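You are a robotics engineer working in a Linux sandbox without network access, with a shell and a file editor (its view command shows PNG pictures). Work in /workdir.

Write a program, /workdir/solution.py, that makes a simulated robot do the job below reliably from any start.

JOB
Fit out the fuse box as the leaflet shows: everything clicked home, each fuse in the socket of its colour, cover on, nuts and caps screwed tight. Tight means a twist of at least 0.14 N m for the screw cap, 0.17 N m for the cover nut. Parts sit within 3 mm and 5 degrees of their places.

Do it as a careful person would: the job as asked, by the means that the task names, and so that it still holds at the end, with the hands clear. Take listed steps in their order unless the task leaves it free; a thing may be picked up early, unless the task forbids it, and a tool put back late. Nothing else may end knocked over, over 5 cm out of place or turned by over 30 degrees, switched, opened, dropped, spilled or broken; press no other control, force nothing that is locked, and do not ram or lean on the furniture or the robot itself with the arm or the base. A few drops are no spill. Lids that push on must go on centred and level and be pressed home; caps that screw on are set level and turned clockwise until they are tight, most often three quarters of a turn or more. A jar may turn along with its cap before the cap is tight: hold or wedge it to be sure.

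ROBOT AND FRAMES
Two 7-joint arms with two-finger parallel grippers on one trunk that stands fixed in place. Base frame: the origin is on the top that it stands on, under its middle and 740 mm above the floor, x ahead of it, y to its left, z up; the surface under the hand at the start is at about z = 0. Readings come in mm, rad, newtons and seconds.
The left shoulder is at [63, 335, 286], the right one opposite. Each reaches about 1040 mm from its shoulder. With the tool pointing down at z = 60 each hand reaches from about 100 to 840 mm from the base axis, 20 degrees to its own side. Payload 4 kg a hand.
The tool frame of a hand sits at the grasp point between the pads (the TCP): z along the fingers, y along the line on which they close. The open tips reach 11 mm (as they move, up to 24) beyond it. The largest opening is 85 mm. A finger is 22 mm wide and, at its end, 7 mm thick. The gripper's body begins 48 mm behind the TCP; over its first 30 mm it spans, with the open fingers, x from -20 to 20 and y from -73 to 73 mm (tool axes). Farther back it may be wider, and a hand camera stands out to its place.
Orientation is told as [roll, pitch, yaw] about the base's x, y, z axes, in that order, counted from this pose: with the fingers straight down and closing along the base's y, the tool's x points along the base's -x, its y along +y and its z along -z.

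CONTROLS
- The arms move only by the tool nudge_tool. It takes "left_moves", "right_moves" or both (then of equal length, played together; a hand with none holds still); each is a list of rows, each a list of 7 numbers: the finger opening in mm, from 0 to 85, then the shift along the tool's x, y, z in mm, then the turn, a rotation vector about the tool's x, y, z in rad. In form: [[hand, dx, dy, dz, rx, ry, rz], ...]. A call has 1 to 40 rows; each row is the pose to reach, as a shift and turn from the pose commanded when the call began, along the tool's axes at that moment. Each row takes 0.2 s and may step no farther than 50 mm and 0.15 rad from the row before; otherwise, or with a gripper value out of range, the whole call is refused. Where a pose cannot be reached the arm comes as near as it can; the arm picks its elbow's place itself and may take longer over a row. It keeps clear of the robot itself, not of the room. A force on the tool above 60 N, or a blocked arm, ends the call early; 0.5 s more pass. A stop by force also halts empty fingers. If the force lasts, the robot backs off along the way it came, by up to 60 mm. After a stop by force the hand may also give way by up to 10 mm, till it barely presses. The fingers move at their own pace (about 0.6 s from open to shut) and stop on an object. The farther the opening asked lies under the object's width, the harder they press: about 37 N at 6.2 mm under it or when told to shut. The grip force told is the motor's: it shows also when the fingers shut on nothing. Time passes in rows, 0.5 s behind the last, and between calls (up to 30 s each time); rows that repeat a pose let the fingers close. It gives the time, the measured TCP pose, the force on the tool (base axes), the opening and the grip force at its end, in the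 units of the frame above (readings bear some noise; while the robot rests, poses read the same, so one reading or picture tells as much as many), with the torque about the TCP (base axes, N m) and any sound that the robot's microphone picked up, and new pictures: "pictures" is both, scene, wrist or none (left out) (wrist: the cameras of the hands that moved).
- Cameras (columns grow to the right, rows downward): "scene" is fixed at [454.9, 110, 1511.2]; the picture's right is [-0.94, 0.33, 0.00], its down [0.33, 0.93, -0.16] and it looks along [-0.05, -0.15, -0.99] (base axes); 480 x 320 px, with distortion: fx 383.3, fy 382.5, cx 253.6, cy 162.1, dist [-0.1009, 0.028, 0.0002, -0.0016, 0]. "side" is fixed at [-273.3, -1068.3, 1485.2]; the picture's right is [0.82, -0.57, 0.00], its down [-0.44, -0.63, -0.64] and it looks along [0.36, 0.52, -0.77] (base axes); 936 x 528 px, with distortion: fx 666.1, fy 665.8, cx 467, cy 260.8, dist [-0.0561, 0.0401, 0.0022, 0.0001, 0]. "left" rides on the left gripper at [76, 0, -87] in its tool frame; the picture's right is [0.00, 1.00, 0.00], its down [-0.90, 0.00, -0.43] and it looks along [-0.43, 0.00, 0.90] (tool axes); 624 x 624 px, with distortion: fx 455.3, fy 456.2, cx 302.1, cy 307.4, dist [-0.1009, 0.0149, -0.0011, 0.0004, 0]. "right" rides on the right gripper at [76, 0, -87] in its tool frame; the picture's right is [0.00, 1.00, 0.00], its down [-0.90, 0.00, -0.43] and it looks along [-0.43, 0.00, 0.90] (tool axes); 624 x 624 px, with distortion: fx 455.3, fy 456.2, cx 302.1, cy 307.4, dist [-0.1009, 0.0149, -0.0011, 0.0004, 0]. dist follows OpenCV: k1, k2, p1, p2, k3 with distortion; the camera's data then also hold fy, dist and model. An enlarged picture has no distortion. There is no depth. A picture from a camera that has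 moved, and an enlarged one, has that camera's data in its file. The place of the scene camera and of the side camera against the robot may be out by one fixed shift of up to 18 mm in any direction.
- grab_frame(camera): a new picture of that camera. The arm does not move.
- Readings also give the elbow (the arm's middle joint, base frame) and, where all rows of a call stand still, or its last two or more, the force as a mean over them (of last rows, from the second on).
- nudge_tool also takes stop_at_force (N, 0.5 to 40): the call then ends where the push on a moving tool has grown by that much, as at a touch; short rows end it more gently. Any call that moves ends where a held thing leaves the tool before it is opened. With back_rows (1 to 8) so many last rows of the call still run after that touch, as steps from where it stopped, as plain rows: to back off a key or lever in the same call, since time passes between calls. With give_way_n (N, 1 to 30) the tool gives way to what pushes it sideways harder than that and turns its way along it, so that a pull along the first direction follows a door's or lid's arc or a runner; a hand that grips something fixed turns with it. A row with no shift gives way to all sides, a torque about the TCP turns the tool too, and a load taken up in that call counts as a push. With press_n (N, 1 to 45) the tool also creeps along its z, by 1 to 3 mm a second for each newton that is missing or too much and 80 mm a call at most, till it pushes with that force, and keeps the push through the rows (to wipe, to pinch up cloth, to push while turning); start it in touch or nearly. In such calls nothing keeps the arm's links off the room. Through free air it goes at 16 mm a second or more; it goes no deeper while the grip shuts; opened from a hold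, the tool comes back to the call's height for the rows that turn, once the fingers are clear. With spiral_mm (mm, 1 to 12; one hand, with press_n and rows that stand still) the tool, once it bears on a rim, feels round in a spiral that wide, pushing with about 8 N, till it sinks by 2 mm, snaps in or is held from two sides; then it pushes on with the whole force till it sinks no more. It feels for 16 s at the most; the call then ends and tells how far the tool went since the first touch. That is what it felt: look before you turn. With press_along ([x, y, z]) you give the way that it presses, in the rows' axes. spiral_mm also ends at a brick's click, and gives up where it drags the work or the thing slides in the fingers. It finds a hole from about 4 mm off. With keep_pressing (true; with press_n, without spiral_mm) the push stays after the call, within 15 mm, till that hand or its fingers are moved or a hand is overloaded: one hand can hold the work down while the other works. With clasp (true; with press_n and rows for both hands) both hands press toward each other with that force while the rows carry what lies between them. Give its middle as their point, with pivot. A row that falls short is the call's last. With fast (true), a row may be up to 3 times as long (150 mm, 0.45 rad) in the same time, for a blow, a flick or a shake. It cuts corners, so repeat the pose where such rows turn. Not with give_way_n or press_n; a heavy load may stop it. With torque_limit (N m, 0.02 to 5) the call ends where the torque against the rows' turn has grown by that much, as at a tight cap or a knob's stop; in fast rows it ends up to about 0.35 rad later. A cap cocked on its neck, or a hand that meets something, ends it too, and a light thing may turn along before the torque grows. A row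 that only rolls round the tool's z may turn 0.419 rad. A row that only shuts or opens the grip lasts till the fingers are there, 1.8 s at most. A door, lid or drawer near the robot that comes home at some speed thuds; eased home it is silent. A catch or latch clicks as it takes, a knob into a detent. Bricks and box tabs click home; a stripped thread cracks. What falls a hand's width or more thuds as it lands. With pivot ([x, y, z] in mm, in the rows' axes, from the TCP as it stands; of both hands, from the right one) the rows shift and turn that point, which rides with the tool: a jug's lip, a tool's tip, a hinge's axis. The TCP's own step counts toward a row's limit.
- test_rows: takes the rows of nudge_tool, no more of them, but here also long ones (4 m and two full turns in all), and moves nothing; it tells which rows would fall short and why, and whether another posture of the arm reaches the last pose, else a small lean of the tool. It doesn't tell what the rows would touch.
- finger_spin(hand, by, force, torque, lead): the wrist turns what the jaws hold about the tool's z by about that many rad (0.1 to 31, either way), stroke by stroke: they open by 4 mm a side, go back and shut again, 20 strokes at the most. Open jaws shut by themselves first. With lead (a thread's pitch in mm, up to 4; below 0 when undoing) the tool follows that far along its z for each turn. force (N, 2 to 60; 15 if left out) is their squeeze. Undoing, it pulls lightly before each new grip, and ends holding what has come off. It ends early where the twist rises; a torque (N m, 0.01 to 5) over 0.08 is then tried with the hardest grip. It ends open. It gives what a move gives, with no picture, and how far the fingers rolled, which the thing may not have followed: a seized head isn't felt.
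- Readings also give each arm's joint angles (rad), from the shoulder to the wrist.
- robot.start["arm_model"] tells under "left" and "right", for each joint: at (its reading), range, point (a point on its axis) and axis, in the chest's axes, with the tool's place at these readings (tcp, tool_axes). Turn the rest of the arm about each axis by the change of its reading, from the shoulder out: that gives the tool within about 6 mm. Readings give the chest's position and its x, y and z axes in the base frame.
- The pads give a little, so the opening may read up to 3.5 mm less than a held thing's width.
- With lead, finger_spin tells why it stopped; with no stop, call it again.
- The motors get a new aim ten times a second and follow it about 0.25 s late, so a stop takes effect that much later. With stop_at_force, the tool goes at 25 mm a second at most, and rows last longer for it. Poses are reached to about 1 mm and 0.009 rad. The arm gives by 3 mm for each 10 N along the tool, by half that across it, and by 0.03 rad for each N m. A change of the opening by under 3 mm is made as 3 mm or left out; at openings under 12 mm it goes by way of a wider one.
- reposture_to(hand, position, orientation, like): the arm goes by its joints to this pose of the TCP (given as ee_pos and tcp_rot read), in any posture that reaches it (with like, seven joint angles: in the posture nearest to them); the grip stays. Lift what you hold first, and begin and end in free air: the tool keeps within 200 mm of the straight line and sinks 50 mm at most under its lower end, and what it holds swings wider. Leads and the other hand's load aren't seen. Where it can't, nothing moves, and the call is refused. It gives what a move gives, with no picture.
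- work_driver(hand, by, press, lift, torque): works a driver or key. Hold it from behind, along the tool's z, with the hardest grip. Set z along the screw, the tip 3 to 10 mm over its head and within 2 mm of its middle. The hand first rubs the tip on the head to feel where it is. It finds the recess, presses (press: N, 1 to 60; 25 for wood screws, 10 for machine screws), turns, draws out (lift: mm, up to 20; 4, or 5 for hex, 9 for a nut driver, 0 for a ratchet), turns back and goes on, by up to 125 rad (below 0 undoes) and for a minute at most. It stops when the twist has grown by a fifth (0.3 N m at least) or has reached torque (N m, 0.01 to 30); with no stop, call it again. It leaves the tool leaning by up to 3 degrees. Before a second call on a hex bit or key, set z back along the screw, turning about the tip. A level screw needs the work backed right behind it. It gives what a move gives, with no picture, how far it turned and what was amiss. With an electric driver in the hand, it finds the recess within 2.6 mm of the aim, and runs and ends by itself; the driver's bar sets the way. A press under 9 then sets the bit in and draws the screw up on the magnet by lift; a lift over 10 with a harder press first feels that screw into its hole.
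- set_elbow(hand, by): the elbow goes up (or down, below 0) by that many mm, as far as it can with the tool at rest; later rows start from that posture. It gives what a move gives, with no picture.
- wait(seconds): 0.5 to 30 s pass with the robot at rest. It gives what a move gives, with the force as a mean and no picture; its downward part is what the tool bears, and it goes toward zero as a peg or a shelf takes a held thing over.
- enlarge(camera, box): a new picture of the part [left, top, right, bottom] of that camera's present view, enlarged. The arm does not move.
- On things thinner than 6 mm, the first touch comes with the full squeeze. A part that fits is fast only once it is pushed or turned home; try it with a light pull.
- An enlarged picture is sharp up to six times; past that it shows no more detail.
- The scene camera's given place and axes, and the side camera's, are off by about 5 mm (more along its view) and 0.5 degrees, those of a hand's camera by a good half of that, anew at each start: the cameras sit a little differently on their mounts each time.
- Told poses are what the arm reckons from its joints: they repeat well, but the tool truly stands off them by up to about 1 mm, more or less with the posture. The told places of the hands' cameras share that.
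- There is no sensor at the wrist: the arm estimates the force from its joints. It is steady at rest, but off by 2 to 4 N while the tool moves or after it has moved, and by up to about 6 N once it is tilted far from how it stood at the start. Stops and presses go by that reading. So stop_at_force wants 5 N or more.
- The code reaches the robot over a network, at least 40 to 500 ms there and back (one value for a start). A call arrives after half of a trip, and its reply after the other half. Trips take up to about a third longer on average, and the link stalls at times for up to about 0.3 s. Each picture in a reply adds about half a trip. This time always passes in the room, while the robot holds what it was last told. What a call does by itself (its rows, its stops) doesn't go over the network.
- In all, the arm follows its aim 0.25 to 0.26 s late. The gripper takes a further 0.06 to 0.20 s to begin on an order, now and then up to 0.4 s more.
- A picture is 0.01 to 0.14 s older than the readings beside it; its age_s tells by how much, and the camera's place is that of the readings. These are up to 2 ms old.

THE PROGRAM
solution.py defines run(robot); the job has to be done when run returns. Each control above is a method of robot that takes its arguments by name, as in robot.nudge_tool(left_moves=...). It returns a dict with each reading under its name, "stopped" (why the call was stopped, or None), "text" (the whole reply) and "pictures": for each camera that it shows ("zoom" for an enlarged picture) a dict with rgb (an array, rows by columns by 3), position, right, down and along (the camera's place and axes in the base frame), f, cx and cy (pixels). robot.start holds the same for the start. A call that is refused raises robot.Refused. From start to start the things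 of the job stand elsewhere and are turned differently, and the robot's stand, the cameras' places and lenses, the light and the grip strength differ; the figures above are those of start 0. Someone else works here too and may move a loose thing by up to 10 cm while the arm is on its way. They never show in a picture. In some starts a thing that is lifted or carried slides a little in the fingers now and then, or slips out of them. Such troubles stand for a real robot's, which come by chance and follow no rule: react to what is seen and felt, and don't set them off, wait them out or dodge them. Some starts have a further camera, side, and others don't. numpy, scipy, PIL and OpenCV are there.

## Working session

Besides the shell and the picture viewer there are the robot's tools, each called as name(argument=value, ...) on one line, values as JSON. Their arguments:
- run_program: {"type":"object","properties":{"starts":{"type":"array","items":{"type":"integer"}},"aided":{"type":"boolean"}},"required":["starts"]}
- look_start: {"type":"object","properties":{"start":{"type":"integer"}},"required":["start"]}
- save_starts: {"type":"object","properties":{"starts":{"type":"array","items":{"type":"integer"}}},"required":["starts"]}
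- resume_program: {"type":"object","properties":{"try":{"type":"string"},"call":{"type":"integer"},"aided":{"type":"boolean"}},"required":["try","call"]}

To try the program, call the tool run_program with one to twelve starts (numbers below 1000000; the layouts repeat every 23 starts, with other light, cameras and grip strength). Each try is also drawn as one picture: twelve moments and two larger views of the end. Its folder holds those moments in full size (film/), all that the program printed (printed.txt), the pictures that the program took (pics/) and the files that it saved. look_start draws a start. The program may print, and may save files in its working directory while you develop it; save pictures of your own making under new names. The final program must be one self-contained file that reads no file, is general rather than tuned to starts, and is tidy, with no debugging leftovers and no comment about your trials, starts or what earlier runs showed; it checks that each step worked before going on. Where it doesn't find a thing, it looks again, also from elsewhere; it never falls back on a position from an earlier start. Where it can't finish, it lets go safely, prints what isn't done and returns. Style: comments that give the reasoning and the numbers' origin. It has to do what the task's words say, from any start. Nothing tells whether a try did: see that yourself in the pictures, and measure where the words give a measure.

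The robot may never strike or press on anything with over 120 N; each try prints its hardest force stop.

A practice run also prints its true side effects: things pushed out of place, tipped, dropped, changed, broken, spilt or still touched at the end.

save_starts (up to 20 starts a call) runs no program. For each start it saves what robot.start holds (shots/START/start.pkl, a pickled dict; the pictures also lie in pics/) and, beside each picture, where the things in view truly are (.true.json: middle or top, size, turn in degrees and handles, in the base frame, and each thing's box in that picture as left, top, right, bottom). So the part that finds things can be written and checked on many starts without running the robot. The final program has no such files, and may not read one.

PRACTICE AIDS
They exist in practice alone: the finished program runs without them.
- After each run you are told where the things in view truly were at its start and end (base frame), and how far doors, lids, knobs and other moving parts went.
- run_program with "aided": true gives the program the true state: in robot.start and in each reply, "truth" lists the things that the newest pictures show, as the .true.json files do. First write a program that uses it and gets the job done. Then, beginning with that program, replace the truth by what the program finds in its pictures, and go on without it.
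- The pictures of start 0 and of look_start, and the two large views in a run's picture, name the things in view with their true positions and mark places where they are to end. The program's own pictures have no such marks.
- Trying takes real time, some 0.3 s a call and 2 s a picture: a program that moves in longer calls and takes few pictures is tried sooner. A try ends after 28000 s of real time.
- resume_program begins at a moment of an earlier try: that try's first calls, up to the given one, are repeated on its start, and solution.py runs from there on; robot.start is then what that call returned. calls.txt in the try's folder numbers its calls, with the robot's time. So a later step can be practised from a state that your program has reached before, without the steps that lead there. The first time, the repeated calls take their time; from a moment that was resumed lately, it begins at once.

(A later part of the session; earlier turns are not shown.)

```bash
cd /workdir/runs; cut -c1-170 028_start243/log.txt | head -150; for d in 028_*; do echo $d; grep -c . $d/log.txt; [ $d != 028_start243 ] && grep 'PRINT\|!!' $d/log.txt | cut -c1-200; done
```

```text
  11   18.9    box 0 [ 0. -0. -0.] [373.8  14.2   0.4] support 0.83
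  14   26.7    box 270 [-0. -0. -0.] [373.9  15.9   0.3] support 0.83
  16   32.6    box 150 [-0.  0. -0.] [375.8  14.9   0.4] support 0.86
  16   32.6    mount [ 1.7  -0.94  0.34] [-0.8 -2.3 -0. ] box [374.6  14.9   0. ] -0.0006 misfit [-0.   0.1  0.1 -0.1 -0.1 -0.1  0.1  0.   0.   0.3 -0.2 -0.1  0.3 -0.4 -0
  21   46.9    box 120 [-0. -0. -0.] [376.2  14.2   4.4] support 0.86
  23   52.5    box 210 [ 0. -0. -0.] [376.8  15.6   4.4] support 0.85
  26   61.1    box 300 [ 0.  0. -0.] [374.9  16.4   4.8] support 0.85
  26   61.1    mount [0.47 0.12 4.49] [0.1 2.5 0.1] box [375.6  15.3   0. ] -0.0028 misfit [-0.3  0.1 -0.2  0.4  0.2 -0.2 -0.1 -0.3  0.5  1.   0.   0.2  0.6 -0.5 -0.2  0.
  33   76.0    leaflet [  3. 147.] yaw 0.037 support 0.69 hits 10 moved [-3.  1.]
  35   79.2    leaflet [  2. 147.] yaw 0.037 support 0.67 hits 17 moved [-3.  2.]
  35   79.2    found nut [187.  -9.   7.] up 1.0 quality 0.89 []
  35   79.2    found nut [210.  54.   7.] up 1.0 quality 0.89 []
  35   79.2    found cap [176. -92.  17.] up 1.0 quality 0.94 []
  35   79.2    found blue fuse [ 170. -172.   25.] up 1.0 quality 0.82 []
  35   79.2    found green fuse [ 212. -188.   25.] up 1.0 quality 0.80 []
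  35   79.2    found grommet [240. 233.  13.] up 1.0 quality 0.83 []
  35   79.2    found yellow fuse [ 266. -239.   25.] up 1.0 quality 0.79 []
  35   79.2    found cap [ 158. -326.   17.] up 1.0 quality 0.89 []
  35   79.2    found earth-leakage breaker [ 339. -245.   18.] up 0.0 quality 0.80 []
  35   79.2    found cover [471. 365.  35.] up 1.0 quality 0.96 []
  37  112.2    found grommet [154. 272.  13.] up 1.0 quality 0.85 []
  39  121.5    found main switch [ 342. -345.   18.] up 0.0 quality 0.93 []
  39  121.5    found neutral bar [ 537. -361.    7.] up 0.0 quality 0.99 []
  39  121.5    found cap [ 518. -275.   17.] up 1.0 quality 0.75 []
  43  140.4    found grommet [221. 455.  13.] up 1.0 quality 0.81 []
  50  171.2    found bell transformer [ 338. -250.   18.] up 0.0 quality 0.81 ['earth-leakage breaker']
  54  187.3    found timer [ 334. -495.   18.] up -0.0 quality 0.75 []
  54  187.3    found earth bar [ 435. -484.    7.] up -0.0 quality 0.93 []
  56  196.9    found red fuse [ 540. -444.   25.] up 1.0 quality 0.96 []
  56  196.9    found cap [ 511. -494.   17.] up 1.0 quality 0.44 []
  68  230.6 STEP grommet real 595 cpu 127 MB 335
  68  230.6 SURVEY 19 missing ['earth-leakage breaker'] colours (1, 0, 2, 3) least q 0.16
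  68  230.6   plan right final lean 0 0 opening 41.0  cost 3.9 13.5
  70  237.9    close look (array([-0.5, -0.4, -2.4]), 'up -0.9 quality 0.00', 4, 'FREE')
  71  237.9 PRINT grommet: the grommet isn't where it was
  78  261.6    found grommet [239. 233.  13.] up 1.0 quality 0.91 ['grommet']
  78  261.6   plan right final lean 0 0 opening 41.0  cost 4.3 15.8
  83  285.6    close look (array([-0.7,  2. , -1.7]), 'up -0.2 quality 0.00', 2, 'FREE')
  84  285.6 PRINT grommet: the grommet isn't where it was
  91  307.6    found grommet [239. 233.  13.] up 1.0 quality 0.86 ['grommet']
  91  307.6   plan right final lean 0 0 opening 41.0  cost 4.0 12.8
  96  332.6    close look (array([-0.7, -0. , -2.8]), 'up -0.9 quality 0.00', 2, 'FREE')
  97  332.6 PRINT grommet: the grommet isn't where it was
 104  356.7    found grommet [239. 233.  13.] up 1.0 quality 0.87 ['grommet']
 104  356.7   plan right final lean 0 0 opening 41.0  cost 4.0 14.8
 109  381.6    close look (array([-0.2, -0.1, -0.6]), 'up 0.0 quality 0.00', 2, '')
 110  381.6 PRINT grommet: the grommet isn't where it was
 117  403.7    found grommet [240. 233.  13.] up 1.0 quality 0.93 ['grommet']
 117  403.7   plan right final lean 0 0 opening 41.0  cost 4.4 16.3
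 122  431.2    close look (array([-0.9,  0.3, -0. ]), 'up 1.0 quality 0.00', 2, '')
 123  431.2 PRINT grommet: the grommet isn't where it was
 130  453.7    found grommet [240. 233.  13.] up 1.0 quality 0.93 ['grommet']
 130  453.7   plan right final lean 0 0 opening 41.0  cost 4.2 16.6
 135  478.3    close look (array([-0.8, -0.1, -0. ]), 'up 1.0 quality 0.00', 2, '')
 136  478.3 PRINT grommet: the grommet isn't where it was
 143  503.3    found grommet [239. 233.  13.] up 1.0 quality 0.89 ['grommet']
 143  503.3   plan right final lean 0 0 opening 41.0  cost 4.3 15.0
 148  529.5    close look (array([-0.1, -0.5, -3.6]), 'up -1.0 quality 0.07', 2, 'FREE')
 149  529.5 PRINT grommet: the grommet isn't where it was
 156  555.6    found grommet [239. 233.  13.] up 1.0 quality 0.87 ['grommet']
 156  555.6   plan right final lean 0 0 opening 41.0  cost 4.3 12.8
 161  580.5    close look (array([-0.1,  0.1, -0. ]), 'up 1.0 quality 0.62', 2, '')
 163  583.0    shown 1.00 of 1.00
 163  583.0    last look [ 0.1 -0.  -0. ] 0.000 support 0.65
 169  591.3    held [ 0.67  0.16 -0.1 ] [ 0.  0. -0.] support 0.59
 169  591.3    tight [0.59 0.16 0.  ] support 0.59
 169  591.3    box [-0.12  0.62  0.04] support 0.61
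 173  595.8    touch 18.1 [0.3 0.2] grip 24.4 False
 174  597.4    pressed 16.9 [0.3 0. ] [ -6.2 -10.1  30.3] True
 181  608.1    check [-0.1  0.1 -0. ] 0.000 support 0.68 ['0.19', '-0.04']
 185  619.2    felt 24.4
 187  621.5 STEP grommet real 1142 cpu 248 MB 335
 187  621.5   plan right [100. 120.   0.] lean 30 30 opening 41.0  cost 4.4 7.9
 190  626.1    close look (array([-1.,  0.,  0.]), 'up 1.0 quality 0.00', 4, '')
 191  626.1 PRINT grommet: the grommet isn't where it was
 196  646.7    fallen grommet None
 202  670.4   plan right [100. 120.   0.] lean 15 15 opening 41.0  cost 12.3 11.1
 204  677.4    close look (array([-1. , -0.2, -0. ]), 'up 1.0 quality 0.57', 2, '')
 206  685.6    shown 1.00 of 1.00
 206  685.6    last look [0.  0.3 0. ] 0.000 support 0.57
 220  712.2    fallen grommet (array([ -95.3, -264.7,   21.5]), array([ 0.62, -0.57, -0.53]), 'quality 0.53')
 226  742.4   plan right final lean 0 0 opening 41.0  cost 2.6 4.2
 228  747.5    close look None
 229  747.5 PRINT grommet: the grommet isn't where it was
 233  756.5    fallen grommet (array([-103.1, -275.2,    9.3]), array([ 0.05, -0.04, -1.  ]), 'quality 0.71')
 233  756.5    found grommet [100. 118.   9.] up -1.0 quality 0.71 ['grommet']
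 237  779.2    bare grommet [100. 118.   9.]
 243  793.9    fallen grommet (array([-103.1, -274.6,    9.4]), array([ 0.06, -0.04, -1.  ]), 'quality 0.87')
 243  793.9    found grommet [101. 118.   9.] up -1.0 quality 0.87 ['grommet']
 243  793.9   plan right [ 313. -660.   12.] lean 41 45 opening 41.0 RESCUE 4 cost 11.5 39.0
 246  827.7    close look (array([ -0.8,   1.4, -13.5]), 'up -0.7 quality 0.00', 3, 'FREE')
 247  827.7 PRINT grommet: the grommet isn't where it was
 252  840.8    fallen grommet (array([-103.1, -275.3,    9.4]), array([ 0.01, -0.07, -1.  ]), 'quality 0.81')
 252  840.8    found grommet [100. 118.   9.] up -1.0 quality 0.81 ['grommet']
 256  861.1    bare grommet [100. 118.   9.]
 262  873.9    fallen grommet (array([-103. , -274.9,    9.7]), array([ 0.05, -0.05, -1.  ]), 'quality 0.89')
 262  873.9    found grommet [101. 118.  10.] up -1.0 quality 0.89 ['grommet']
 262  873.9 PRINT grommet: the grommet can't be gripped where it is
 266  910.6    fallen grommet (array([-103.7, -275.3,    9. ]), array([ 0.06, -0.04, -1.  ]), 'quality 0.92')
 266  910.6    found grommet [100. 119.   9.] up -1.0 quality 0.92 ['grommet']
 272  937.0 PRINT grommet: the grommet can't be gripped where it is
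 276  963.4    fallen grommet (array([-103.3, -274.8,    9.6]), array([ 0.05, -0.03, -1.  ]), 'quality 0.86')
 276  963.4    found grommet [101. 118.  10.] up -1.0 quality 0.86 ['grommet']
 282  992.2 PRINT grommet: the grommet can't be gripped where it is
 286 1020.0    fallen grommet (array([-103.6, -275.1,    9.2]), array([ 0.06, -0.05, -1.  ]), 'quality 0.87')
 286 1020.0    found grommet [100. 119.   9.] up -1.0 quality 0.87 ['grommet']
 292 1043.9 PRINT grommet: the grommet can't be gripped where it is
 296 1067.0    fallen grommet (array([-103.5, -275.1,    9.4]), array([ 0.05, -0.04, -1.  ]), 'quality 0.88')
 296 1067.0    found grommet [100. 118.   9.] up -1.0 quality 0.88 ['grommet']
 300 1086.5    bare grommet [100. 118.   9.]
 306 1100.0    fallen grommet (array([-103.4, -275. ,    9.3]), array([ 0.07, -0.01, -1.  ]), 'quality 0.87')
 306 1100.0    found grommet [100. 118.   9.] up -1.0 quality 0.87 ['grommet']
 306 1100.0   plan right [ 313. -660.   12.] lean 41 45 opening 41.0 RESCUE 4 cost 11.8 39.2
 309 1134.0    close look None
 310 1134.0 PRINT grommet: the grommet isn't where it was
 315 1144.2    fallen grommet (array([-102.3, -273.8,   13.3]), array([-0.03,  0.02,  1.  ]), 'quality 0.91')
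 315 1144.2    found grommet [102. 117.  13.] up 1.0 quality 0.91 ['grommet']
 319 1162.5    bare grommet [102. 117.  13.]
 325 1176.8    fallen grommet (array([-102.7, -274.4,   13. ]), array([-0.01,  0.  ,  1.  ]), 'quality 0.91')
 325 1176.8    found grommet [101. 118.  13.] up 1.0 quality 0.91 ['grommet']
 325 1176.8   plan right final lean 1 0 opening 41.0  cost 4.8 2.7
 327 1197.5    close look (array([-1.8,  1.3, -7.6]), 'up 0.1 quality 0.00', 3, 'FREE')
 328 1197.5 PRINT grommet: the grommet isn't where it was
 332 1207.0    fallen grommet (array([-103. , -274.9,   12.7]), array([-0.02, -0.01,  1.  ]), 'quality 0.84')
 332 1207.0    found grommet [101. 118.  13.] up 1.0 quality 0.84 ['grommet']
 336 1227.3    bare grommet [101. 118.  13.]
 342 1241.8    fallen grommet (array([-103.5, -275. ,    9.3]), array([ 0.07, -0.  , -1.  ]), 'quality 0.86')
 342 1241.8    found grommet [100. 118.   9.] up -1.0 quality 0.86 ['grommet']
 342 1241.8 PRINT grommet: the grommet can't be gripped where it is
 346 1278.3    fallen grommet (array([-102.9, -274.2,   13.1]), array([-0.01, -0.01,  1.  ]), 'quality 0.85')
 346 1278.3    found grommet [101. 118.  13.] up 1.0 quality 0.85 ['grommet']
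 350 1298.8    bare grommet [101. 118.  13.]
 356 1311.7    fallen grommet (array([-103.3, -274.9,    9.3]), array([ 0.07, -0.03, -1.  ]), 'quality 0.82')
 356 1311.7    found grommet [101. 118.   9.] up -1.0 quality 0.82 ['grommet']
 356 1311.7 PRINT grommet: the grommet can't be gripped where it is
 356 1311.7 FAILED grommet
 356 1311.7 STEP grommet real 2485 cpu 738 MB 362
 360 1347.4    fallen grommet (array([-102.8, -274.4,   13.1]), array([-0.01,  0.01,  1.  ]), 'quality 0.83')
 360 1347.4    found grommet [101. 118.  13.] up 1.0 quality 0.83 ['grommet']
 364 1369.5    bare grommet [101. 118.  13.]
 370 1382.4    fallen grommet (array([-103.5, -275. ,    9.2]), array([ 0.06, -0.  , -1.  ]), 'quality 0.87')
 370 1382.4    found grommet [100. 118.   9.] up -1.0 quality 0.87 ['grommet']
 370 1382.4   plan right [ 313. -660.   12.] lean 42 45 opening 41.0 RESCUE 4 cost 11.6 49.9
 373 1416.3    close look (array([ -2. ,   2.1, -11.7]), 'up -0.8 quality 0.00', 3, 'FREE')
 374 1416.3 PRINT grommet: the grommet isn't where it was
 379 1428.7    fallen grommet (array([-102.7, -273.9,   13.1]), array([-0.01, -0.01,  1.  ]), 'quality 0.87')
 379 1428.7    found grommet [102. 118.  13.] up 1.0 quality 0.87 ['grommet']
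 383 1452.0    bare grommet [102. 118.  13.]
 389 1466.4    fallen grommet (array([-103.4, -275. ,    9.6]), array([ 0.04, -0.06, -1.  ]), 'quality 0.81')
 389 1466.4    found grommet [100. 118.  10.] up -1.0 quality 0.81 ['grommet']
028_start230
350
  50  196.4 PRINT grommet: the grommet has been moved
 112  327.2    !! nudge_tool stopped in row 5 (right hand): it sank and bears again, or is held from two sides; the commanded pose is now the measured one snap
 193  510.8    !! reposture_to stopped (right hand): the held thing left the tool; the commanded pose is now the measured one thud
 193  510.8 PRINT earth bar: the earth bar slipped out of the fingers
 244  660.1    !! nudge_tool stopped in row 5 (right hand): it sank and bears again, or is held from two sides; the commanded pose is now the measured one snap
 400 1031.8    !! nudge_tool stopped in row 5 (right hand): it sank and bears again, or is held from two sides; the commanded pose is now the measured one snap
 437 1115.9    !! nudge_tool stopped in row 5 (right hand): it sank and bears again, or is held from two sides; the commanded pose is now the measured one snap
 585 1544.5    !! finger_spin the twist at the wrist rose to the torque asked for None
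 609 1764.1    !! finger_spin the twist at the wrist rose to the torque asked for None
 632 1901.8    !! finger_spin the twist at the wrist rose to the torque asked for None
 655 2030.3    !! finger_spin the twist at the wrist rose to the torque asked for None
 678 2167.5    !! finger_spin the twist at the wrist rose to the torque asked for None
 701 2307.7    !! finger_spin the twist at the wrist rose to the torque asked for None
 709 2324.0 PRINT END sim 2324 real 3654 
028_start231
337
 178  439.7    !! nudge_tool stopped in row 5 (right hand): it sank and bears again, or is held from two sides; the commanded pose is now the measured one snap
 369  847.5    !! nudge_tool stopped in row 5 (right hand): it sank and bears again, or is held from two sides; the commanded pose is now the measured one None
 565 1235.1    !! nudge_tool stopped in row 5 (left hand): it sank and bears again, or is held from two sides; the commanded pose is now the measured one None
 569 1420.7    !! finger_spin the twist at the wrist rose to the torque asked for None
 612 1678.5    !! finger_spin the twist at the wrist rose to the torque asked for None
 635 1811.8    !! finger_spin the twist at the wrist rose to the torque asked for None
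 658 1948.2    !! finger_spin the twist at the wrist rose to the torque asked for None
 684 2077.4    !! finger_spin the twist at the wrist rose to the torque asked for None
 709 2214.7    !! finger_spin the twist at the wrist rose to the torque asked for None
 717 2230.6 PRINT END sim 2231 real 3639 
028_start235
342
 128  303.5    !! nudge_tool stopped in row 5 (left hand): it sank and bears again, or is held from two sides; the commanded pose is now the measured one snap
 169  394.4    !! nudge_tool stopped in row 5 (left hand): it sank and bears again, or is held from two sides; the commanded pose is now the measured one snap
 257  598.4    !! nudge_tool stopped in row 5 (left hand): it sank and bears again, or is held from two sides; the commanded pose is now the measured one None
 316  746.3    !! nudge_tool stopped in row 5 (right hand): it sank and bears again, or is held from two sides; the commanded pose is now the measured one snap
 353  827.0    !! nudge_tool stopped in row 5 (right hand): it sank and bears again, or is held from two sides; the commanded pose is now the measured one snap
 542 1179.4    !! nudge_tool stopped in row 5 (left hand): it sank and bears again, or is held from two sides; the commanded pose is now the measured one None
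 546 1365.4    !! finger_spin the twist at the wrist rose to the torque asked for None
 582 1426.6    !! nudge_tool stopped in row 5 (left hand): it sank and bears again, or is held from two sides; the commanded pose is now the measured one None
 586 1611.6    !! finger_spin the twist at the wrist rose to the torque asked for None
 609 1743.6    !! finger_spin the twist at the wrist rose to the torque asked for None
 635 1884.4    !! finger_spin the twist at the wrist rose to the torque asked for None
 658 2018.3    !! finger_spin the twist at the wrist rose to the torque asked for None
 681 2152.8    !! finger_spin the twist at the wrist rose to the torque asked for None
 689 2167.2 PRINT END sim 2167 real 3490 
028_start237
326
  88  247.3 PRINT grommet: the grommet has been moved
 407  972.5    !! nudge_tool stopped in row 5 (right hand): it sank and bears again, or is held from two sides; the commanded pose is now the measured one None
 517 1348.7    !! finger_spin the twist at the wrist rose to the torque asked for None
 558 1597.9    !! finger_spin the twist at the wrist rose to the torque asked for None
 581 1736.4    !! finger_spin the twist at the wrist rose to the torque asked for None
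 607 1874.1    !! finger_spin the twist at the wrist rose to the torque asked for None
 630 2011.6    !! finger_spin the twist at the wrist rose to the torque asked for None
 653 2139.2    !! finger_spin the twist at the wrist rose to the torque asked for None
 661 2154.8 PRINT END sim 2155 real 3266 
028_start239
335
  50  187.2 PRINT grommet: the grommet has been moved
 212  567.7    !! nudge_tool stopped in row 5 (right hand): it sank and bears again, or is held from two sides; the commanded pose is now the measured one snap
 538 1407.6    !! finger_spin the twist at the wrist rose to the torque asked for None
 562 1630.7    !! finger_spin the twist at the wrist rose to the torque asked for None
 583 1673.4    !! nudge_tool stopped in row 5 (right hand): it sank and bears again, or is held from two sides; the commanded pose is now the measured one None
 586 1777.2    !! finger_spin the twist at the wrist rose to the torque asked for None
 609 1918.6    !! finger_spin the twist at the wrist rose to the torque asked for None
 646 1994.8    !! nudge_tool stopped in row 5 (right hand): it sank and bears again, or is held from two sides; the commanded pose is now the measured one None
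 649 2097.9    !! finger_spin the twist at the wrist rose to the torque asked for None
 672 2240.5    !! finger_spin the twist at the wrist rose to the torque asked for None
 680 2258.1 PRINT END sim 2258 real 3404 
028_start240
342
 590 1618.7    !! finger_spin the twist at the wrist rose to the torque asked for None
 629 1863.8    !! finger_spin the twist at the wrist rose to the torque asked for None
 652 1997.5    !! finger_spin the twist at the wrist rose to the torque asked for None
 689 2156.0    !! finger_spin the twist at the wrist rose to the torque asked for None
 712 2287.8    !! finger_spin the twist at the wrist rose to the torque asked for None
 738 2424.4    !! finger_spin the twist at the wrist rose to the torque asked for None
 746 2441.6 PRINT END sim 2442 real 3753 
028_start241
327
 528 1094.3    !! nudge_tool stopped in row 5 (left hand): it sank and bears again, or is held from two sides; the commanded pose is now the measured one None
 532 1279.0    !! finger_spin the twist at the wrist rose to the torque asked for None
 556 1504.8    !! finger_spin the twist at the wrist rose to the torque asked for None
 579 1625.9    !! finger_spin the twist at the wrist rose to the torque asked for None
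 620 1773.9    !! finger_spin the twist at the wrist rose to the torque asked for None
 644 1911.7    !! finger_spin the twist at the wrist rose to the torque asked for None
 667 2044.4    !! finger_spin the twist at the wrist rose to the torque asked for None
 681 2071.2 PRINT END sim 2071 real 3289 
028_start243
383
028_start248
328
 229  502.8    !! nudge_tool stopped in row 5 (right hand): it sank and bears again, or is held from two sides; the commanded pose is now the measured one snap
 269  587.5    !! nudge_tool stopped in row 5 (left hand): it sank and bears again, or is held from two sides; the commanded pose is now the measured one None
 555 1303.8    !! finger_spin the twist at the wrist rose to the torque asked for None
 597 1535.5    !! finger_spin the twist at the wrist rose to the torque asked for None
 620 1667.3    !! finger_spin the twist at the wrist rose to the torque asked for None
 645 1802.9    !! finger_spin the twist at the wrist rose to the torque asked for None
 671 1939.2    !! finger_spin the twist at the wrist rose to the torque asked for None
 694 2069.2    !! finger_spin the twist at the wrist rose to the torque asked for None
 702 2082.9 PRINT END sim 2083 real 3495 
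028_start250
356
 106  275.9    !! nudge_tool stopped in row 5 (left hand): it sank and bears again, or is held from two sides; the commanded pose is now the measured one snap
 185  441.9    !! nudge_tool stopped in row 5 (left hand): it sank and bears again, or is held from two sides; the commanded pose is now the measured one snap
 204  488.8    !! nudge_tool stopped in row 4 (right hand): the held thing left the tool; the commanded pose is now the measured one None
 204  488.8 PRINT neutral bar: the neutral bar slipped out of the fingers
 365  909.0    !! nudge_tool stopped in row 4 (right hand): the held thing left the tool; the commanded pose is now the measured one None
 365  909.0 PRINT timer: the timer slipped out of the fingers
 541 1299.5    !! nudge_tool stopped in row 5 (right hand): it sank and bears again, or is held from two sides; the commanded pose is now the measured one None
 653 1662.4    !! finger_spin the twist at the wrist rose to the torque asked for None
 677 1886.2    !! finger_spin the twist at the wrist rose to the torque asked for None
 703 2028.5    !! finger_spin the twist at the wrist rose to the torque asked for None
 726 2168.5    !! finger_spin the twist at the wrist rose to the torque asked for None
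 764 2329.8    !! finger_spin the twist at the wrist rose to the torque asked for None
 788 2471.8    !! finger_spin the twist at the wrist rose to the torque asked for None
 796 2489.2 PRINT END sim 2489 real 4076 
```

View /workdir/runs/028_start243/film.png

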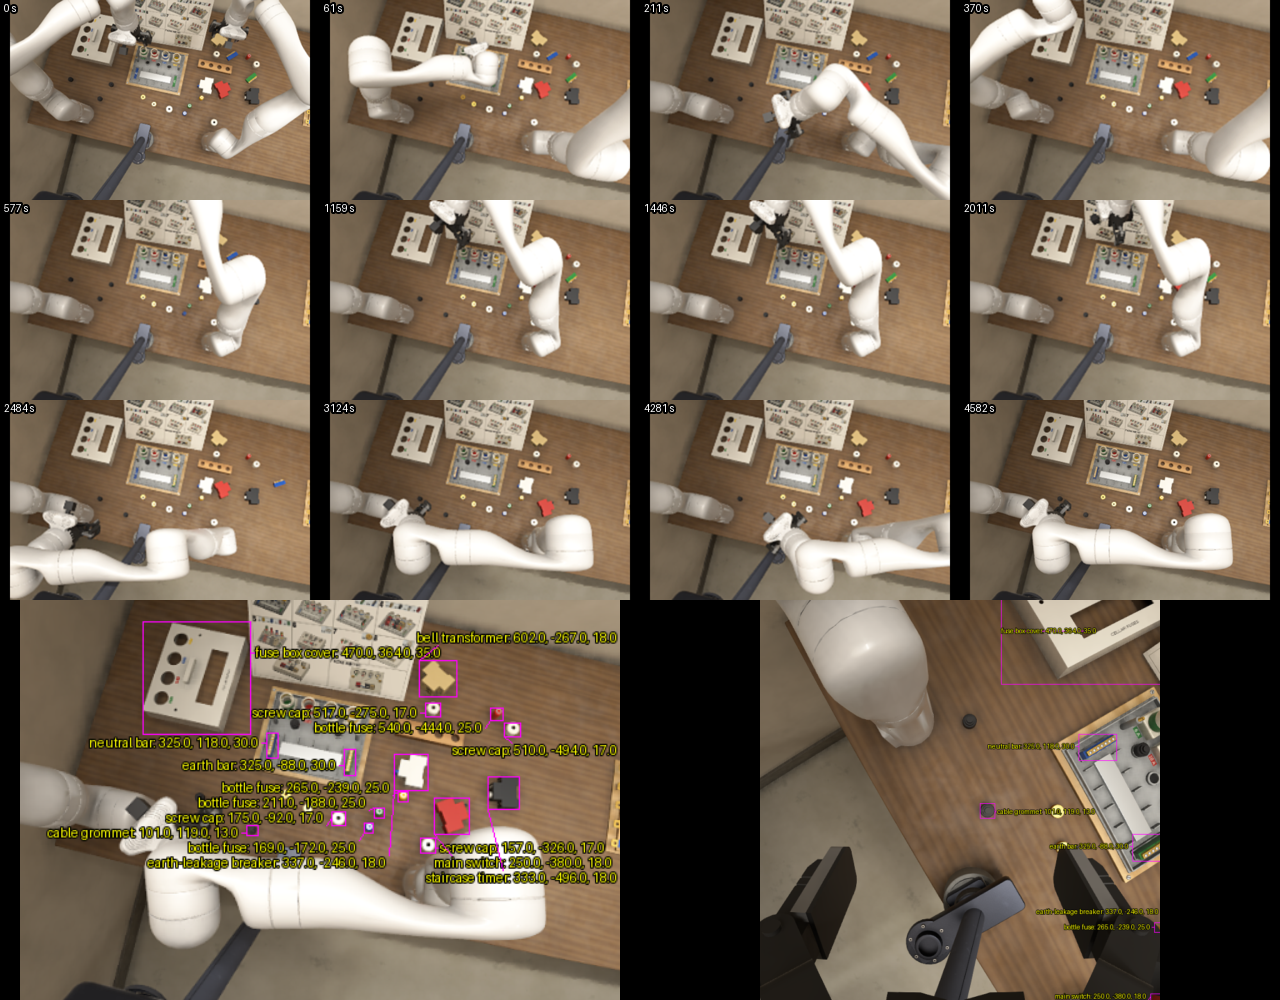

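```bash
cd /workdir; sed -n 1,330p src/d_vision.py
```

```text
# -------------------------------------------------------------------------------- vision

class Camera:
    """What has been learnt about one hand's camera."""

    def __init__(self):
        self.mount = np.eye(4)  # its true pose relative to the told one
        self.wood_tints = []

    def colours(self, rgb):
        """For each colour class, how well each pixel fits it (in per cent), and which pixels are wood.

        Exposure and colour cast vary, so the bench's wood is the reference.  In log ratios,
        red = log R/G and blue = log B/G, wood lies at (0.25, -0.31) from a neutral grey; the
        limits are set between the spreads of the parts' faces in pictures of all lightings.
        """
        r, g, b = np.moveaxis(np.log(cv2.GaussianBlur(rgb.astype(np.float32), (0, 0), 0.8) + 3), 2, 0)
        red, blue = r - g, b - g
        woody = (red > 0.17) & (red < 0.45) & (np.abs(red + blue + 0.07) < 0.12) & (g > 3.4)
        if woody.mean() > 0.15 or not self.wood_tints:
            self.wood_tints.append([np.median(red[woody]), np.median(blue[woody])])
        tint = np.median(self.wood_tints, 0).astype(np.float32)
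        red, blue = red - tint[0] + 0.25, blue - tint[1] - 0.31
        warmth, yellowness = red - blue, -red - blue
        wood = (np.abs(warmth - 0.56) < 0.2) & (np.abs(yellowness - 0.06) < 0.09) & (g > 3.2)
        light = g - np.median(g[wood] if wood.mean() > 0.02 else g - 0.6)

        maps = np.full((ANY + 1,) + g.shape, 0.5, np.float32)
        maps[RED] = ramp(red, 0.36, 0.5) * ramp(-yellowness, 0.12, 0.3)
        # Green blurred into wood is a dark olive; bright pixels of that hue are glaring brass.
        olive = ramp(yellowness, 0.11, 0.19) * ramp(-red, -0.12, -0.02) * ramp(-light, -0.3, -0.1)
        maps[GREEN] = np.maximum(ramp(-red, 0.08, 0.2) * ramp(-blue, -0.02, 0.12), olive)
        maps[BLUE] = ramp(blue, 0.06, 0.18)
        maps[YELLOW] = ramp(yellowness, 0.11, 0.19) * ramp(red, -0.16, -0.06)
        plain = 1 - maps[:TAN].max(0)
        grey = plain * ramp(-warmth, -0.4, -0.25)
        # A white part's shaded sides are grey: they count neither for it nor against it.
        maps[WHITE] = grey * (0.5 + 0.5 * ramp(light, 0.05, 0.4))
        maps[BLACK] = np.maximum(grey * ramp(-light, -0.45, -0.15), plain * ramp(-light, 0.7, 1.1))
        # Overexposed, tan looks as white as white does; the shaded sides then have to tell.
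        maps[TAN] = np.maximum(maps[YELLOW], 0.93 * grey * ramp(g, np.log(190), np.log(215)))
        maps[BRASS] = 0.5 + 0.5 * np.maximum(maps[YELLOW], plain * ramp(light, 0.5, 0.75))
        maps[HOLE] = 1 - maps[WHITE]
        # Blur, shade and glare spoil a colour, so only wood counts fully against it.
        maps[:WHITE] = np.maximum(maps[:WHITE], 0.35 * ~wood)
        return (100 * maps + 0.5).astype(np.uint8), wood


def camera_pose(picture):
    axes = np.c_[picture["right"], picture["down"], picture["along"]]
    return pose(picture["position"], Rotation.from_matrix(axes).as_matrix())


SHADES = 100  # steps to each grey level of a smoothed picture


class View:
    """One picture, undistorted.  in_front are the robot's own balls at that moment."""

    def __init__(self, picture, camera, in_front):
        self.focal = np.array([picture["f"], picture["fy"]])
        self.middle = np.array([picture["cx"], picture["cy"]])
        K = np.array([[self.focal[0], 0, self.middle[0]], [0, self.focal[1], self.middle[1]], [0, 0, 1]])
        rgb = cv2.undistort(picture["rgb"], K, np.array(picture["dist"]))
        self.size = np.array(rgb.shape[1::-1])
        self.smooth = cv2.GaussianBlur(rgb.astype(np.uint16) * SHADES, (0, 0), 0.7)
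        self.maps, self.wood = camera.colours(rgb)
        self.told = camera_pose(picture)
        self.camera = camera
        self.blocked = np.zeros(rgb.shape[:2], np.uint8)
        sphere = unit(np.array([p for p in itertools.product((-1, 0, 1), repeat=3) if any(p)]))
        for ball in in_front[length(in_front[:, :3] - self.eye) > in_front[:, 3] + 5]:  # all but the camera's own
            self.paint(self.blocked, ball[:3] + (ball[3] * 1.05 + 0.5) * sphere)
        self.heed([])

    @property
    def T(self):
        return self.told @ self.camera.mount

    @property
    def eye(self):
        return self.T[:3, 3]

    def depth(self, points):
        return (points - self.eye) @ self.T[:3, 2]

    def project(self, points):
        T = self.T
        local = (points - T[:3, 3]) @ T[:3, :3]
        return local[..., :2] / np.maximum(local[..., 2:], 1) * self.focal + self.middle

    def on_level(self, pixels, height):
        """Where the rays through pixels come down to a height."""
        xy = (np.asarray(pixels, float) - self.middle) / self.focal
        rays = np.concatenate([xy, np.ones(xy.shape[:-1] + (1,))], -1) @ self.T[:3, :3].T
        return self.eye + rays * (height - self.eye[2]) / np.minimum(rays[..., 2:], -1e-3)

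    def lookup(self, pixels):
        """Array indices of pixels, and whether they lie in the picture."""
        inside = ((pixels > 2) & (pixels < self.size - 3)).all(-1)
        ij = np.clip(pixels + 0.5, 0, self.size - 1).astype(int)
        return (ij[..., 1], ij[..., 0]), inside

    def open_to(self, points):
        """Whether points are in the picture and not behind the robot."""
        index, inside = self.lookup(self.project(points))
        return inside & (self.blocked[index] == 0)

    def paint(self, mask, points, value=1):
        """Fill the picture of the convex hull of points, as far as it lies 15 mm before the camera."""
        ahead = self.depth(points)[:, None] - 15
        near, far = ahead[:, 0] <= 0, ahead[:, 0] > 0
        shares = ahead[far] / (ahead[far] - ahead[near, None])
        cuts = points[far] + shares * (points[near, None] - points[far])
        if far.any():
            pixels = self.project(np.vstack([points[far], *cuts])).round().astype(np.int32)
            cv2.fillConvexPoly(mask, cv2.convexHull(pixels), float(value))

    def tops(self, things):
        """For each pixel the top of the highest solid of things that shows there, or 0.
        The outlines are two pixels wider all round, for the blur."""
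        tops = np.zeros_like(self.blocked)
        solids = [placed(thing.T, corners) for thing in things for corners in thing.shape.corners()]
        for corners in sorted(solids, key=lambda corners: corners[:, 2].max()):
            self.paint(tops, corners, np.ceil(corners[:, 2].max()))
        return cv2.dilate(tops, np.ones((5, 5), np.uint8))

    def heed(self, things):
        """Note for each pixel the height under which the robot or things may hide a point."""
        self.known = [Thing(thing.shape, thing.T) for thing in things]  # without their own pictures
        self.hidden_under = np.maximum(255 * self.blocked, self.tops(things))
        return self

    def shows_bare(self, thing):
        """Whether there is bare wood where a thing should appear."""
        points = placed(thing.T, thing.shape.skin)
        return (self.open_to(points) & self.wood[self.lookup(self.project(points))[0]]).mean() > 0.8

    def unhidden(self, points, things):
        """Whether the lines of sight to points pass all things, tried at growing steps."""
        steps = np.array([1.5, 3, 5, 8, 12, 17, 23, 30, 39, 50, 63, 80, 100])
        probes = points[:, None] + unit(self.eye - points)[:, None] * steps[:, None]
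        seen = self.open_to(points)
        for thing in things_near(things, probes, 0.01) if len(points) else []:
            seen[seen] = thing.distance(probes[seen], 0.01).min(1, initial=1) > -0.05
        return seen

    def changes_since(self, before):
        """A copy of this view in which a part can only be where an earlier picture from the
        same place was different, and the mask of those pixels."""
        pixels = np.stack(np.meshgrid(*map(np.arange, self.size)), -1)
        old = cv2.remap(before.smooth, before.project(self.on_level(pixels, 40)).astype(np.float32), None,
                        cv2.INTER_LINEAR, borderMode=cv2.BORDER_REPLICATE)
        new, old, near = np.log(self.smooth / SHADES + 30), np.log(old / SHADES + 30), np.ones((3, 3), np.uint8)
        new -= np.median(new - old, (0, 1))  # the exposure may differ
        # A pixel has changed if it is unlike all old ones next to it; grain stays under 0.06.
        change = np.maximum(new - cv2.dilate(old, near), cv2.erode(old, near) - new).max(-1)
        change[cv2.dilate(self.blocked, near, iterations=10) > 0] = 0  # the fingers move with the camera
        # A white part on white shows by its rim alone, so each patch is filled out.
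        mask = np.zeros_like(self.blocked)
        for patch in blobs(cv2.dilate((change > 0.1).astype(np.uint8), near), 100):
            cv2.fillConvexPoly(mask, cv2.convexHull(patch.astype(np.int32)), 1)
        view = copy.copy(self)
        view.maps = self.maps * mask
        return view, mask

    def edges_across(self, pixels, normals, reach):
        """The contrast along normals at half-pixel steps, out to reach on both sides and one
        step more.  It is relative to the brightness there; grain stays under 0.04."""
        line = pixels[:, None] + np.arange(-reach - 1, reach + 1.01, 0.5)[:, None] * normals[:, None]
        along = normals[:, None, ::-1] * [1, -1]
        profile = np.mean([cv2.remap(self.smooth, (line + o * along).astype(np.float32), None,
                                     cv2.INTER_LINEAR) for o in (-1.5, 0, 1.5)], 0) / SHADES
        return length(profile[:, 2:] - profile[:, :-2]) / (profile.mean((1, 2)) + 25)[:, None]


ON_BENCH = np.array([20, 20, 0.4, 1e-4, 1e-4, 0.5])  # spreads for fit_edges: shifts, then turns
LEVEL = np.array([10, 10, 3, 0.004, 0.004, 0.05])
LOOSE = np.array([10, 10, 10, 0.3, 0.3, 0.3])
NEARLY = np.array([1, 1, 1, 0.005, 0.005, 0.005])

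SCATTER = np.vstack([np.zeros(6), np.random.default_rng(0).normal(size=(700, 6))])


def edge_profiles(views, shape, T, reach, axes):
    """For the shape's visible edge points: by how many pixels each moves across its edge for
    shifts along and turns about axes, and the pictures' contrast across the edge."""
    centre, rates, contrasts = placed(T, shape.centre), [np.zeros((0, 6))], [np.zeros((0, 4 * reach + 3))]
    for view in views:
        points, directions = shape.outline(placed(inverse(T), view.eye))
        points, directions = placed(T, points), directions @ T[:3, :3].T
        seen = view.unhidden(points, [Thing(shape, T), *view.known])
        # Edges that crowd together in the picture count once.
        kept = np.flatnonzero(seen)[np.unique(view.project(points[seen]) // 3, axis=0, return_index=True)[1]]
        points, directions = points[kept], directions[kept]
        if len(points) >= 8:
            pixels = view.project(points)
            normals = unit(view.project(points + 0.1 * directions) - pixels + 1e-9)[:, ::-1] * [1, -1]
            motions = [*axes.T, *(np.cross(a, points - centre) for a in axes.T)]
            rates.append(np.transpose([((view.project(points + 1e-4 * m) - pixels) * normals).sum(1) * 1e4
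                                       for m in motions]))
            contrasts.append(view.edges_across(pixels, normals, reach))
    return np.vstack(rates), np.vstack(contrasts)


def best_motion(rates, peaks, reach, spread):
    """The motion within reach that lays the most edge points on peaks of contrast, found by
    trying many at ever finer scales.  Going for the nearest peaks would mix up parallel edges."""
    best, scale = np.zeros(6), np.minimum(spread, 0.5 * reach / (np.sqrt((rates ** 2).mean(0)) + 1e-9))
    for shrink in (1, 0.4, 0.15):
        width = int(shrink * reach / 3) * 2 + 3
        ridges = cv2.GaussianBlur(cv2.dilate(peaks, np.ones((1, width), np.uint8)), (width + 2, 1), 0)
        tries = best + shrink * scale * SCATTER
        steps = np.clip(2 * (rates @ tries.T + reach) + 0.5, 0, 4 * reach).astype(int)
        scores = np.take_along_axis(ridges, steps, 1).mean(0) - 0.001 * ((tries / spread) ** 2).sum(1)
        best = tries[scores.argmax()]
    return best


def fit_edges(views, shape, T, spread, reach, axes=np.eye(3)):
    """Move a shape so that its edges lie on those of the pictures, up to reach pixels away.

    spread is how far it may be from T, as standard deviations along and about axes.
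    Returns the pose and the share of its visible edges that were found within a pixel.
    """
    moved, support = np.zeros(6), 0.0
    for stage, reach in enumerate((int(reach), 3, 2, 2)):
        rates, contrast = edge_profiles(views, shape, T, reach, axes)
        if len(rates) == 0:
            return T, 0.0
        before, here, after = contrast[:, :-2], contrast[:, 1:-1], contrast[:, 2:]
        # Capped, so that a few glaring edges don't outweigh many plain ones.
        peaks = np.where((here >= after) & (here > before), np.minimum(here, 0.2), 0)
        if stage == 0:
            step = best_motion(rates, peaks, reach, spread)
        else:
            steps = np.arange(-reach, reach + 0.01, 0.5)
            at = np.arange(len(peaks)), (peaks * np.exp(-1.4 * (steps / reach) ** 2)).argmax(1)
            bend = np.minimum(before[at] - 2 * here[at] + after[at], -1e-9)
            offsets, found = steps[at[1]] + 0.25 * (before[at] - after[at]) / bend, peaks[at] > 0.05
            # The edges' errors go together, so all of them count as one reading good to 0.15 px.
            step, weight = np.zeros(6), 1 / (0.15 ** 2 * len(rates))
            for scale in (reach, reach / 2, reach / 3, reach / 4):
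                w = weight * found / (1 + ((offsets - rates @ step) / scale) ** 2) ** 2
                step = np.linalg.solve(rates.T * w @ rates + np.diag(spread ** -2.0),
                                       rates.T * w @ offsets - moved / spread ** 2)
            support = np.mean(found & (np.abs(offsets - rates @ step) < 1))
        moved += step
        T = twisted(T, placed(T, shape.centre), axes @ step[:3], axes @ step[3:])
    return T, support


def colour_match(view, shape, T):
    """For poses T: by how many pixels the shape's colours outweigh other ones where it would
    appear, the same as a share of the pixels that count, and the share of it that shows."""
    points = placed(T, shape.skin)
    normals = shape.normal @ np.swapaxes(T[..., :3, :3], -1, -2)
    facing = np.maximum((normals * (view.eye - points)).sum(-1), 0) * (shape.skin_colour != ANY)
    area = shape.area * facing * view.focal.prod() / np.maximum(view.depth(points), 20) ** 3
    index, inside = view.lookup(view.project(points))
    shown = area * (inside & (points[..., 2] > view.hidden_under[index]))
    fit = view.maps[(shape.skin_colour, *index)] / 50 - 1
    # The light comes from above, so a wrong colour counts less on an upright face, and least
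    # on a white one, which takes on that of the wood.
    upright = np.where(shape.skin_colour == WHITE, 0.15, 0.5)
    counted = shown * np.where(fit > 0, 1, upright + (1 - upright) * np.maximum(normals[..., 2], 0))
    score = (counted * fit).sum(-1)
    return score, score / (counted.sum(-1) + 1), shown.sum(-1) / (area.sum(-1) + 1)


def blobs(mask, smallest):
    """The pixels (column, row) of each connected patch of at least the smallest area."""
    count, labels, stats, _ = cv2.connectedComponentsWithStats(mask.astype(np.uint8))
    return [np.argwhere(labels == i)[:, ::-1] for i in range(1, count) if stats[i, 4] >= smallest]


def seeds(view, kind, wanted):
    """Points over the bench where a patch of its colour suggests a part of this kind."""
    mask = cv2.morphologyEx(((view.maps[kind.colour] > 55) & (view.hidden_under == 0)).astype(np.uint8),
                            cv2.MORPH_OPEN, np.ones((2, 2), np.uint8))
    size = np.sort(2 * kind.shape.bounds)
    places = []
    for patch in blobs(mask, 15):
        points = view.on_level(patch, size[0] / 2)
        points = points[wanted(points)]
        if len(points) == 0:
            continue
        area = len(points) * (view.depth(points.mean(0)) / view.focal[0]) ** 2
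        if area < 0.15 * size[0] * size[1] or area > 12 * size[1] * size[2]:
            continue
        # A patch too large for one part may be several that touch: try it cell by cell.
        pitch = 1e5 if area < 1.8 * size[1] * size[2] else 0.8 * size[1]
        _, cell, counts = np.unique((points[:, :2] - points[:, :2].min(0)) // pitch, axis=0,
                                    return_inverse=True, return_counts=True)
        places += [points[cell.ravel() == i].mean(0)
                   for i in np.flatnonzero(counts > 0.3 * counts.max())]
    return places


def colour_score(views, shape, T):
    return sum(colour_match(view, shape, T)[0] for view in views)


def flat_guesses(views, kind, place, sectors):
    """Parts lying flat on the bench round a point, placed so as to fit the pictures' colours.
    Most look much alike from both ends, so each of so many sectors of yaw gives its own."""
    shape, eye = kind.shape, views[-1].eye
    around = np.array([(x, y, 0) for x in (-1, 0, 1) for y in (-1, 0, 1)])
    for rest in kind.rests:
        spins = not (kind.is_round and abs(rest[2, 2]) > 0.9)
        at = (eye + (place - eye) * (placed(rest, shape.centre)[2] - eye[2]) / (place - eye)[2]) * [1, 1, 0]
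        for yaws in np.split(circle(24), sectors) if spins else [np.zeros(1)]:
            best_at, stride = at, 0.25 * shape.radius
            for halving in range(5):
                T = pose((best_at + stride * around)[:, None], turn(2, yaws)) @ rest
                i, j = np.unravel_index(colour_score(views, shape, T).argmax(), T.shape[:2])
                best_at, stride = best_at + stride * around[i], stride * 0.55
                yaws = yaws[j] + np.array([0, -0.17, 0.17] if spins else [0]) * 0.6 ** halving
            yield Part(kind, T[i, j])


def free_guesses(views, kind, places):
    """Parts that lie anyhow, as on or against other things, with their middles near places.

    Random poses climb toward the pictures' colours by ever smaller steps.  They turn only as
    far as the gaps between them call for, since shade misleads about the way a part faces."""
    shape, chance = kind.shape, np.random.default_rng(0)
    count, finalists, turning = (120, 120, 0.1) if kind.is_round else (600, 60, 0.6)
    # The cover is too wide to fall over: it stays within some 25 degrees of the level.
    turns = chance.normal(size=(count, 4)) * ([0.1, 0.1, 1, 1] if kind is COVER_KIND else 1)
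```

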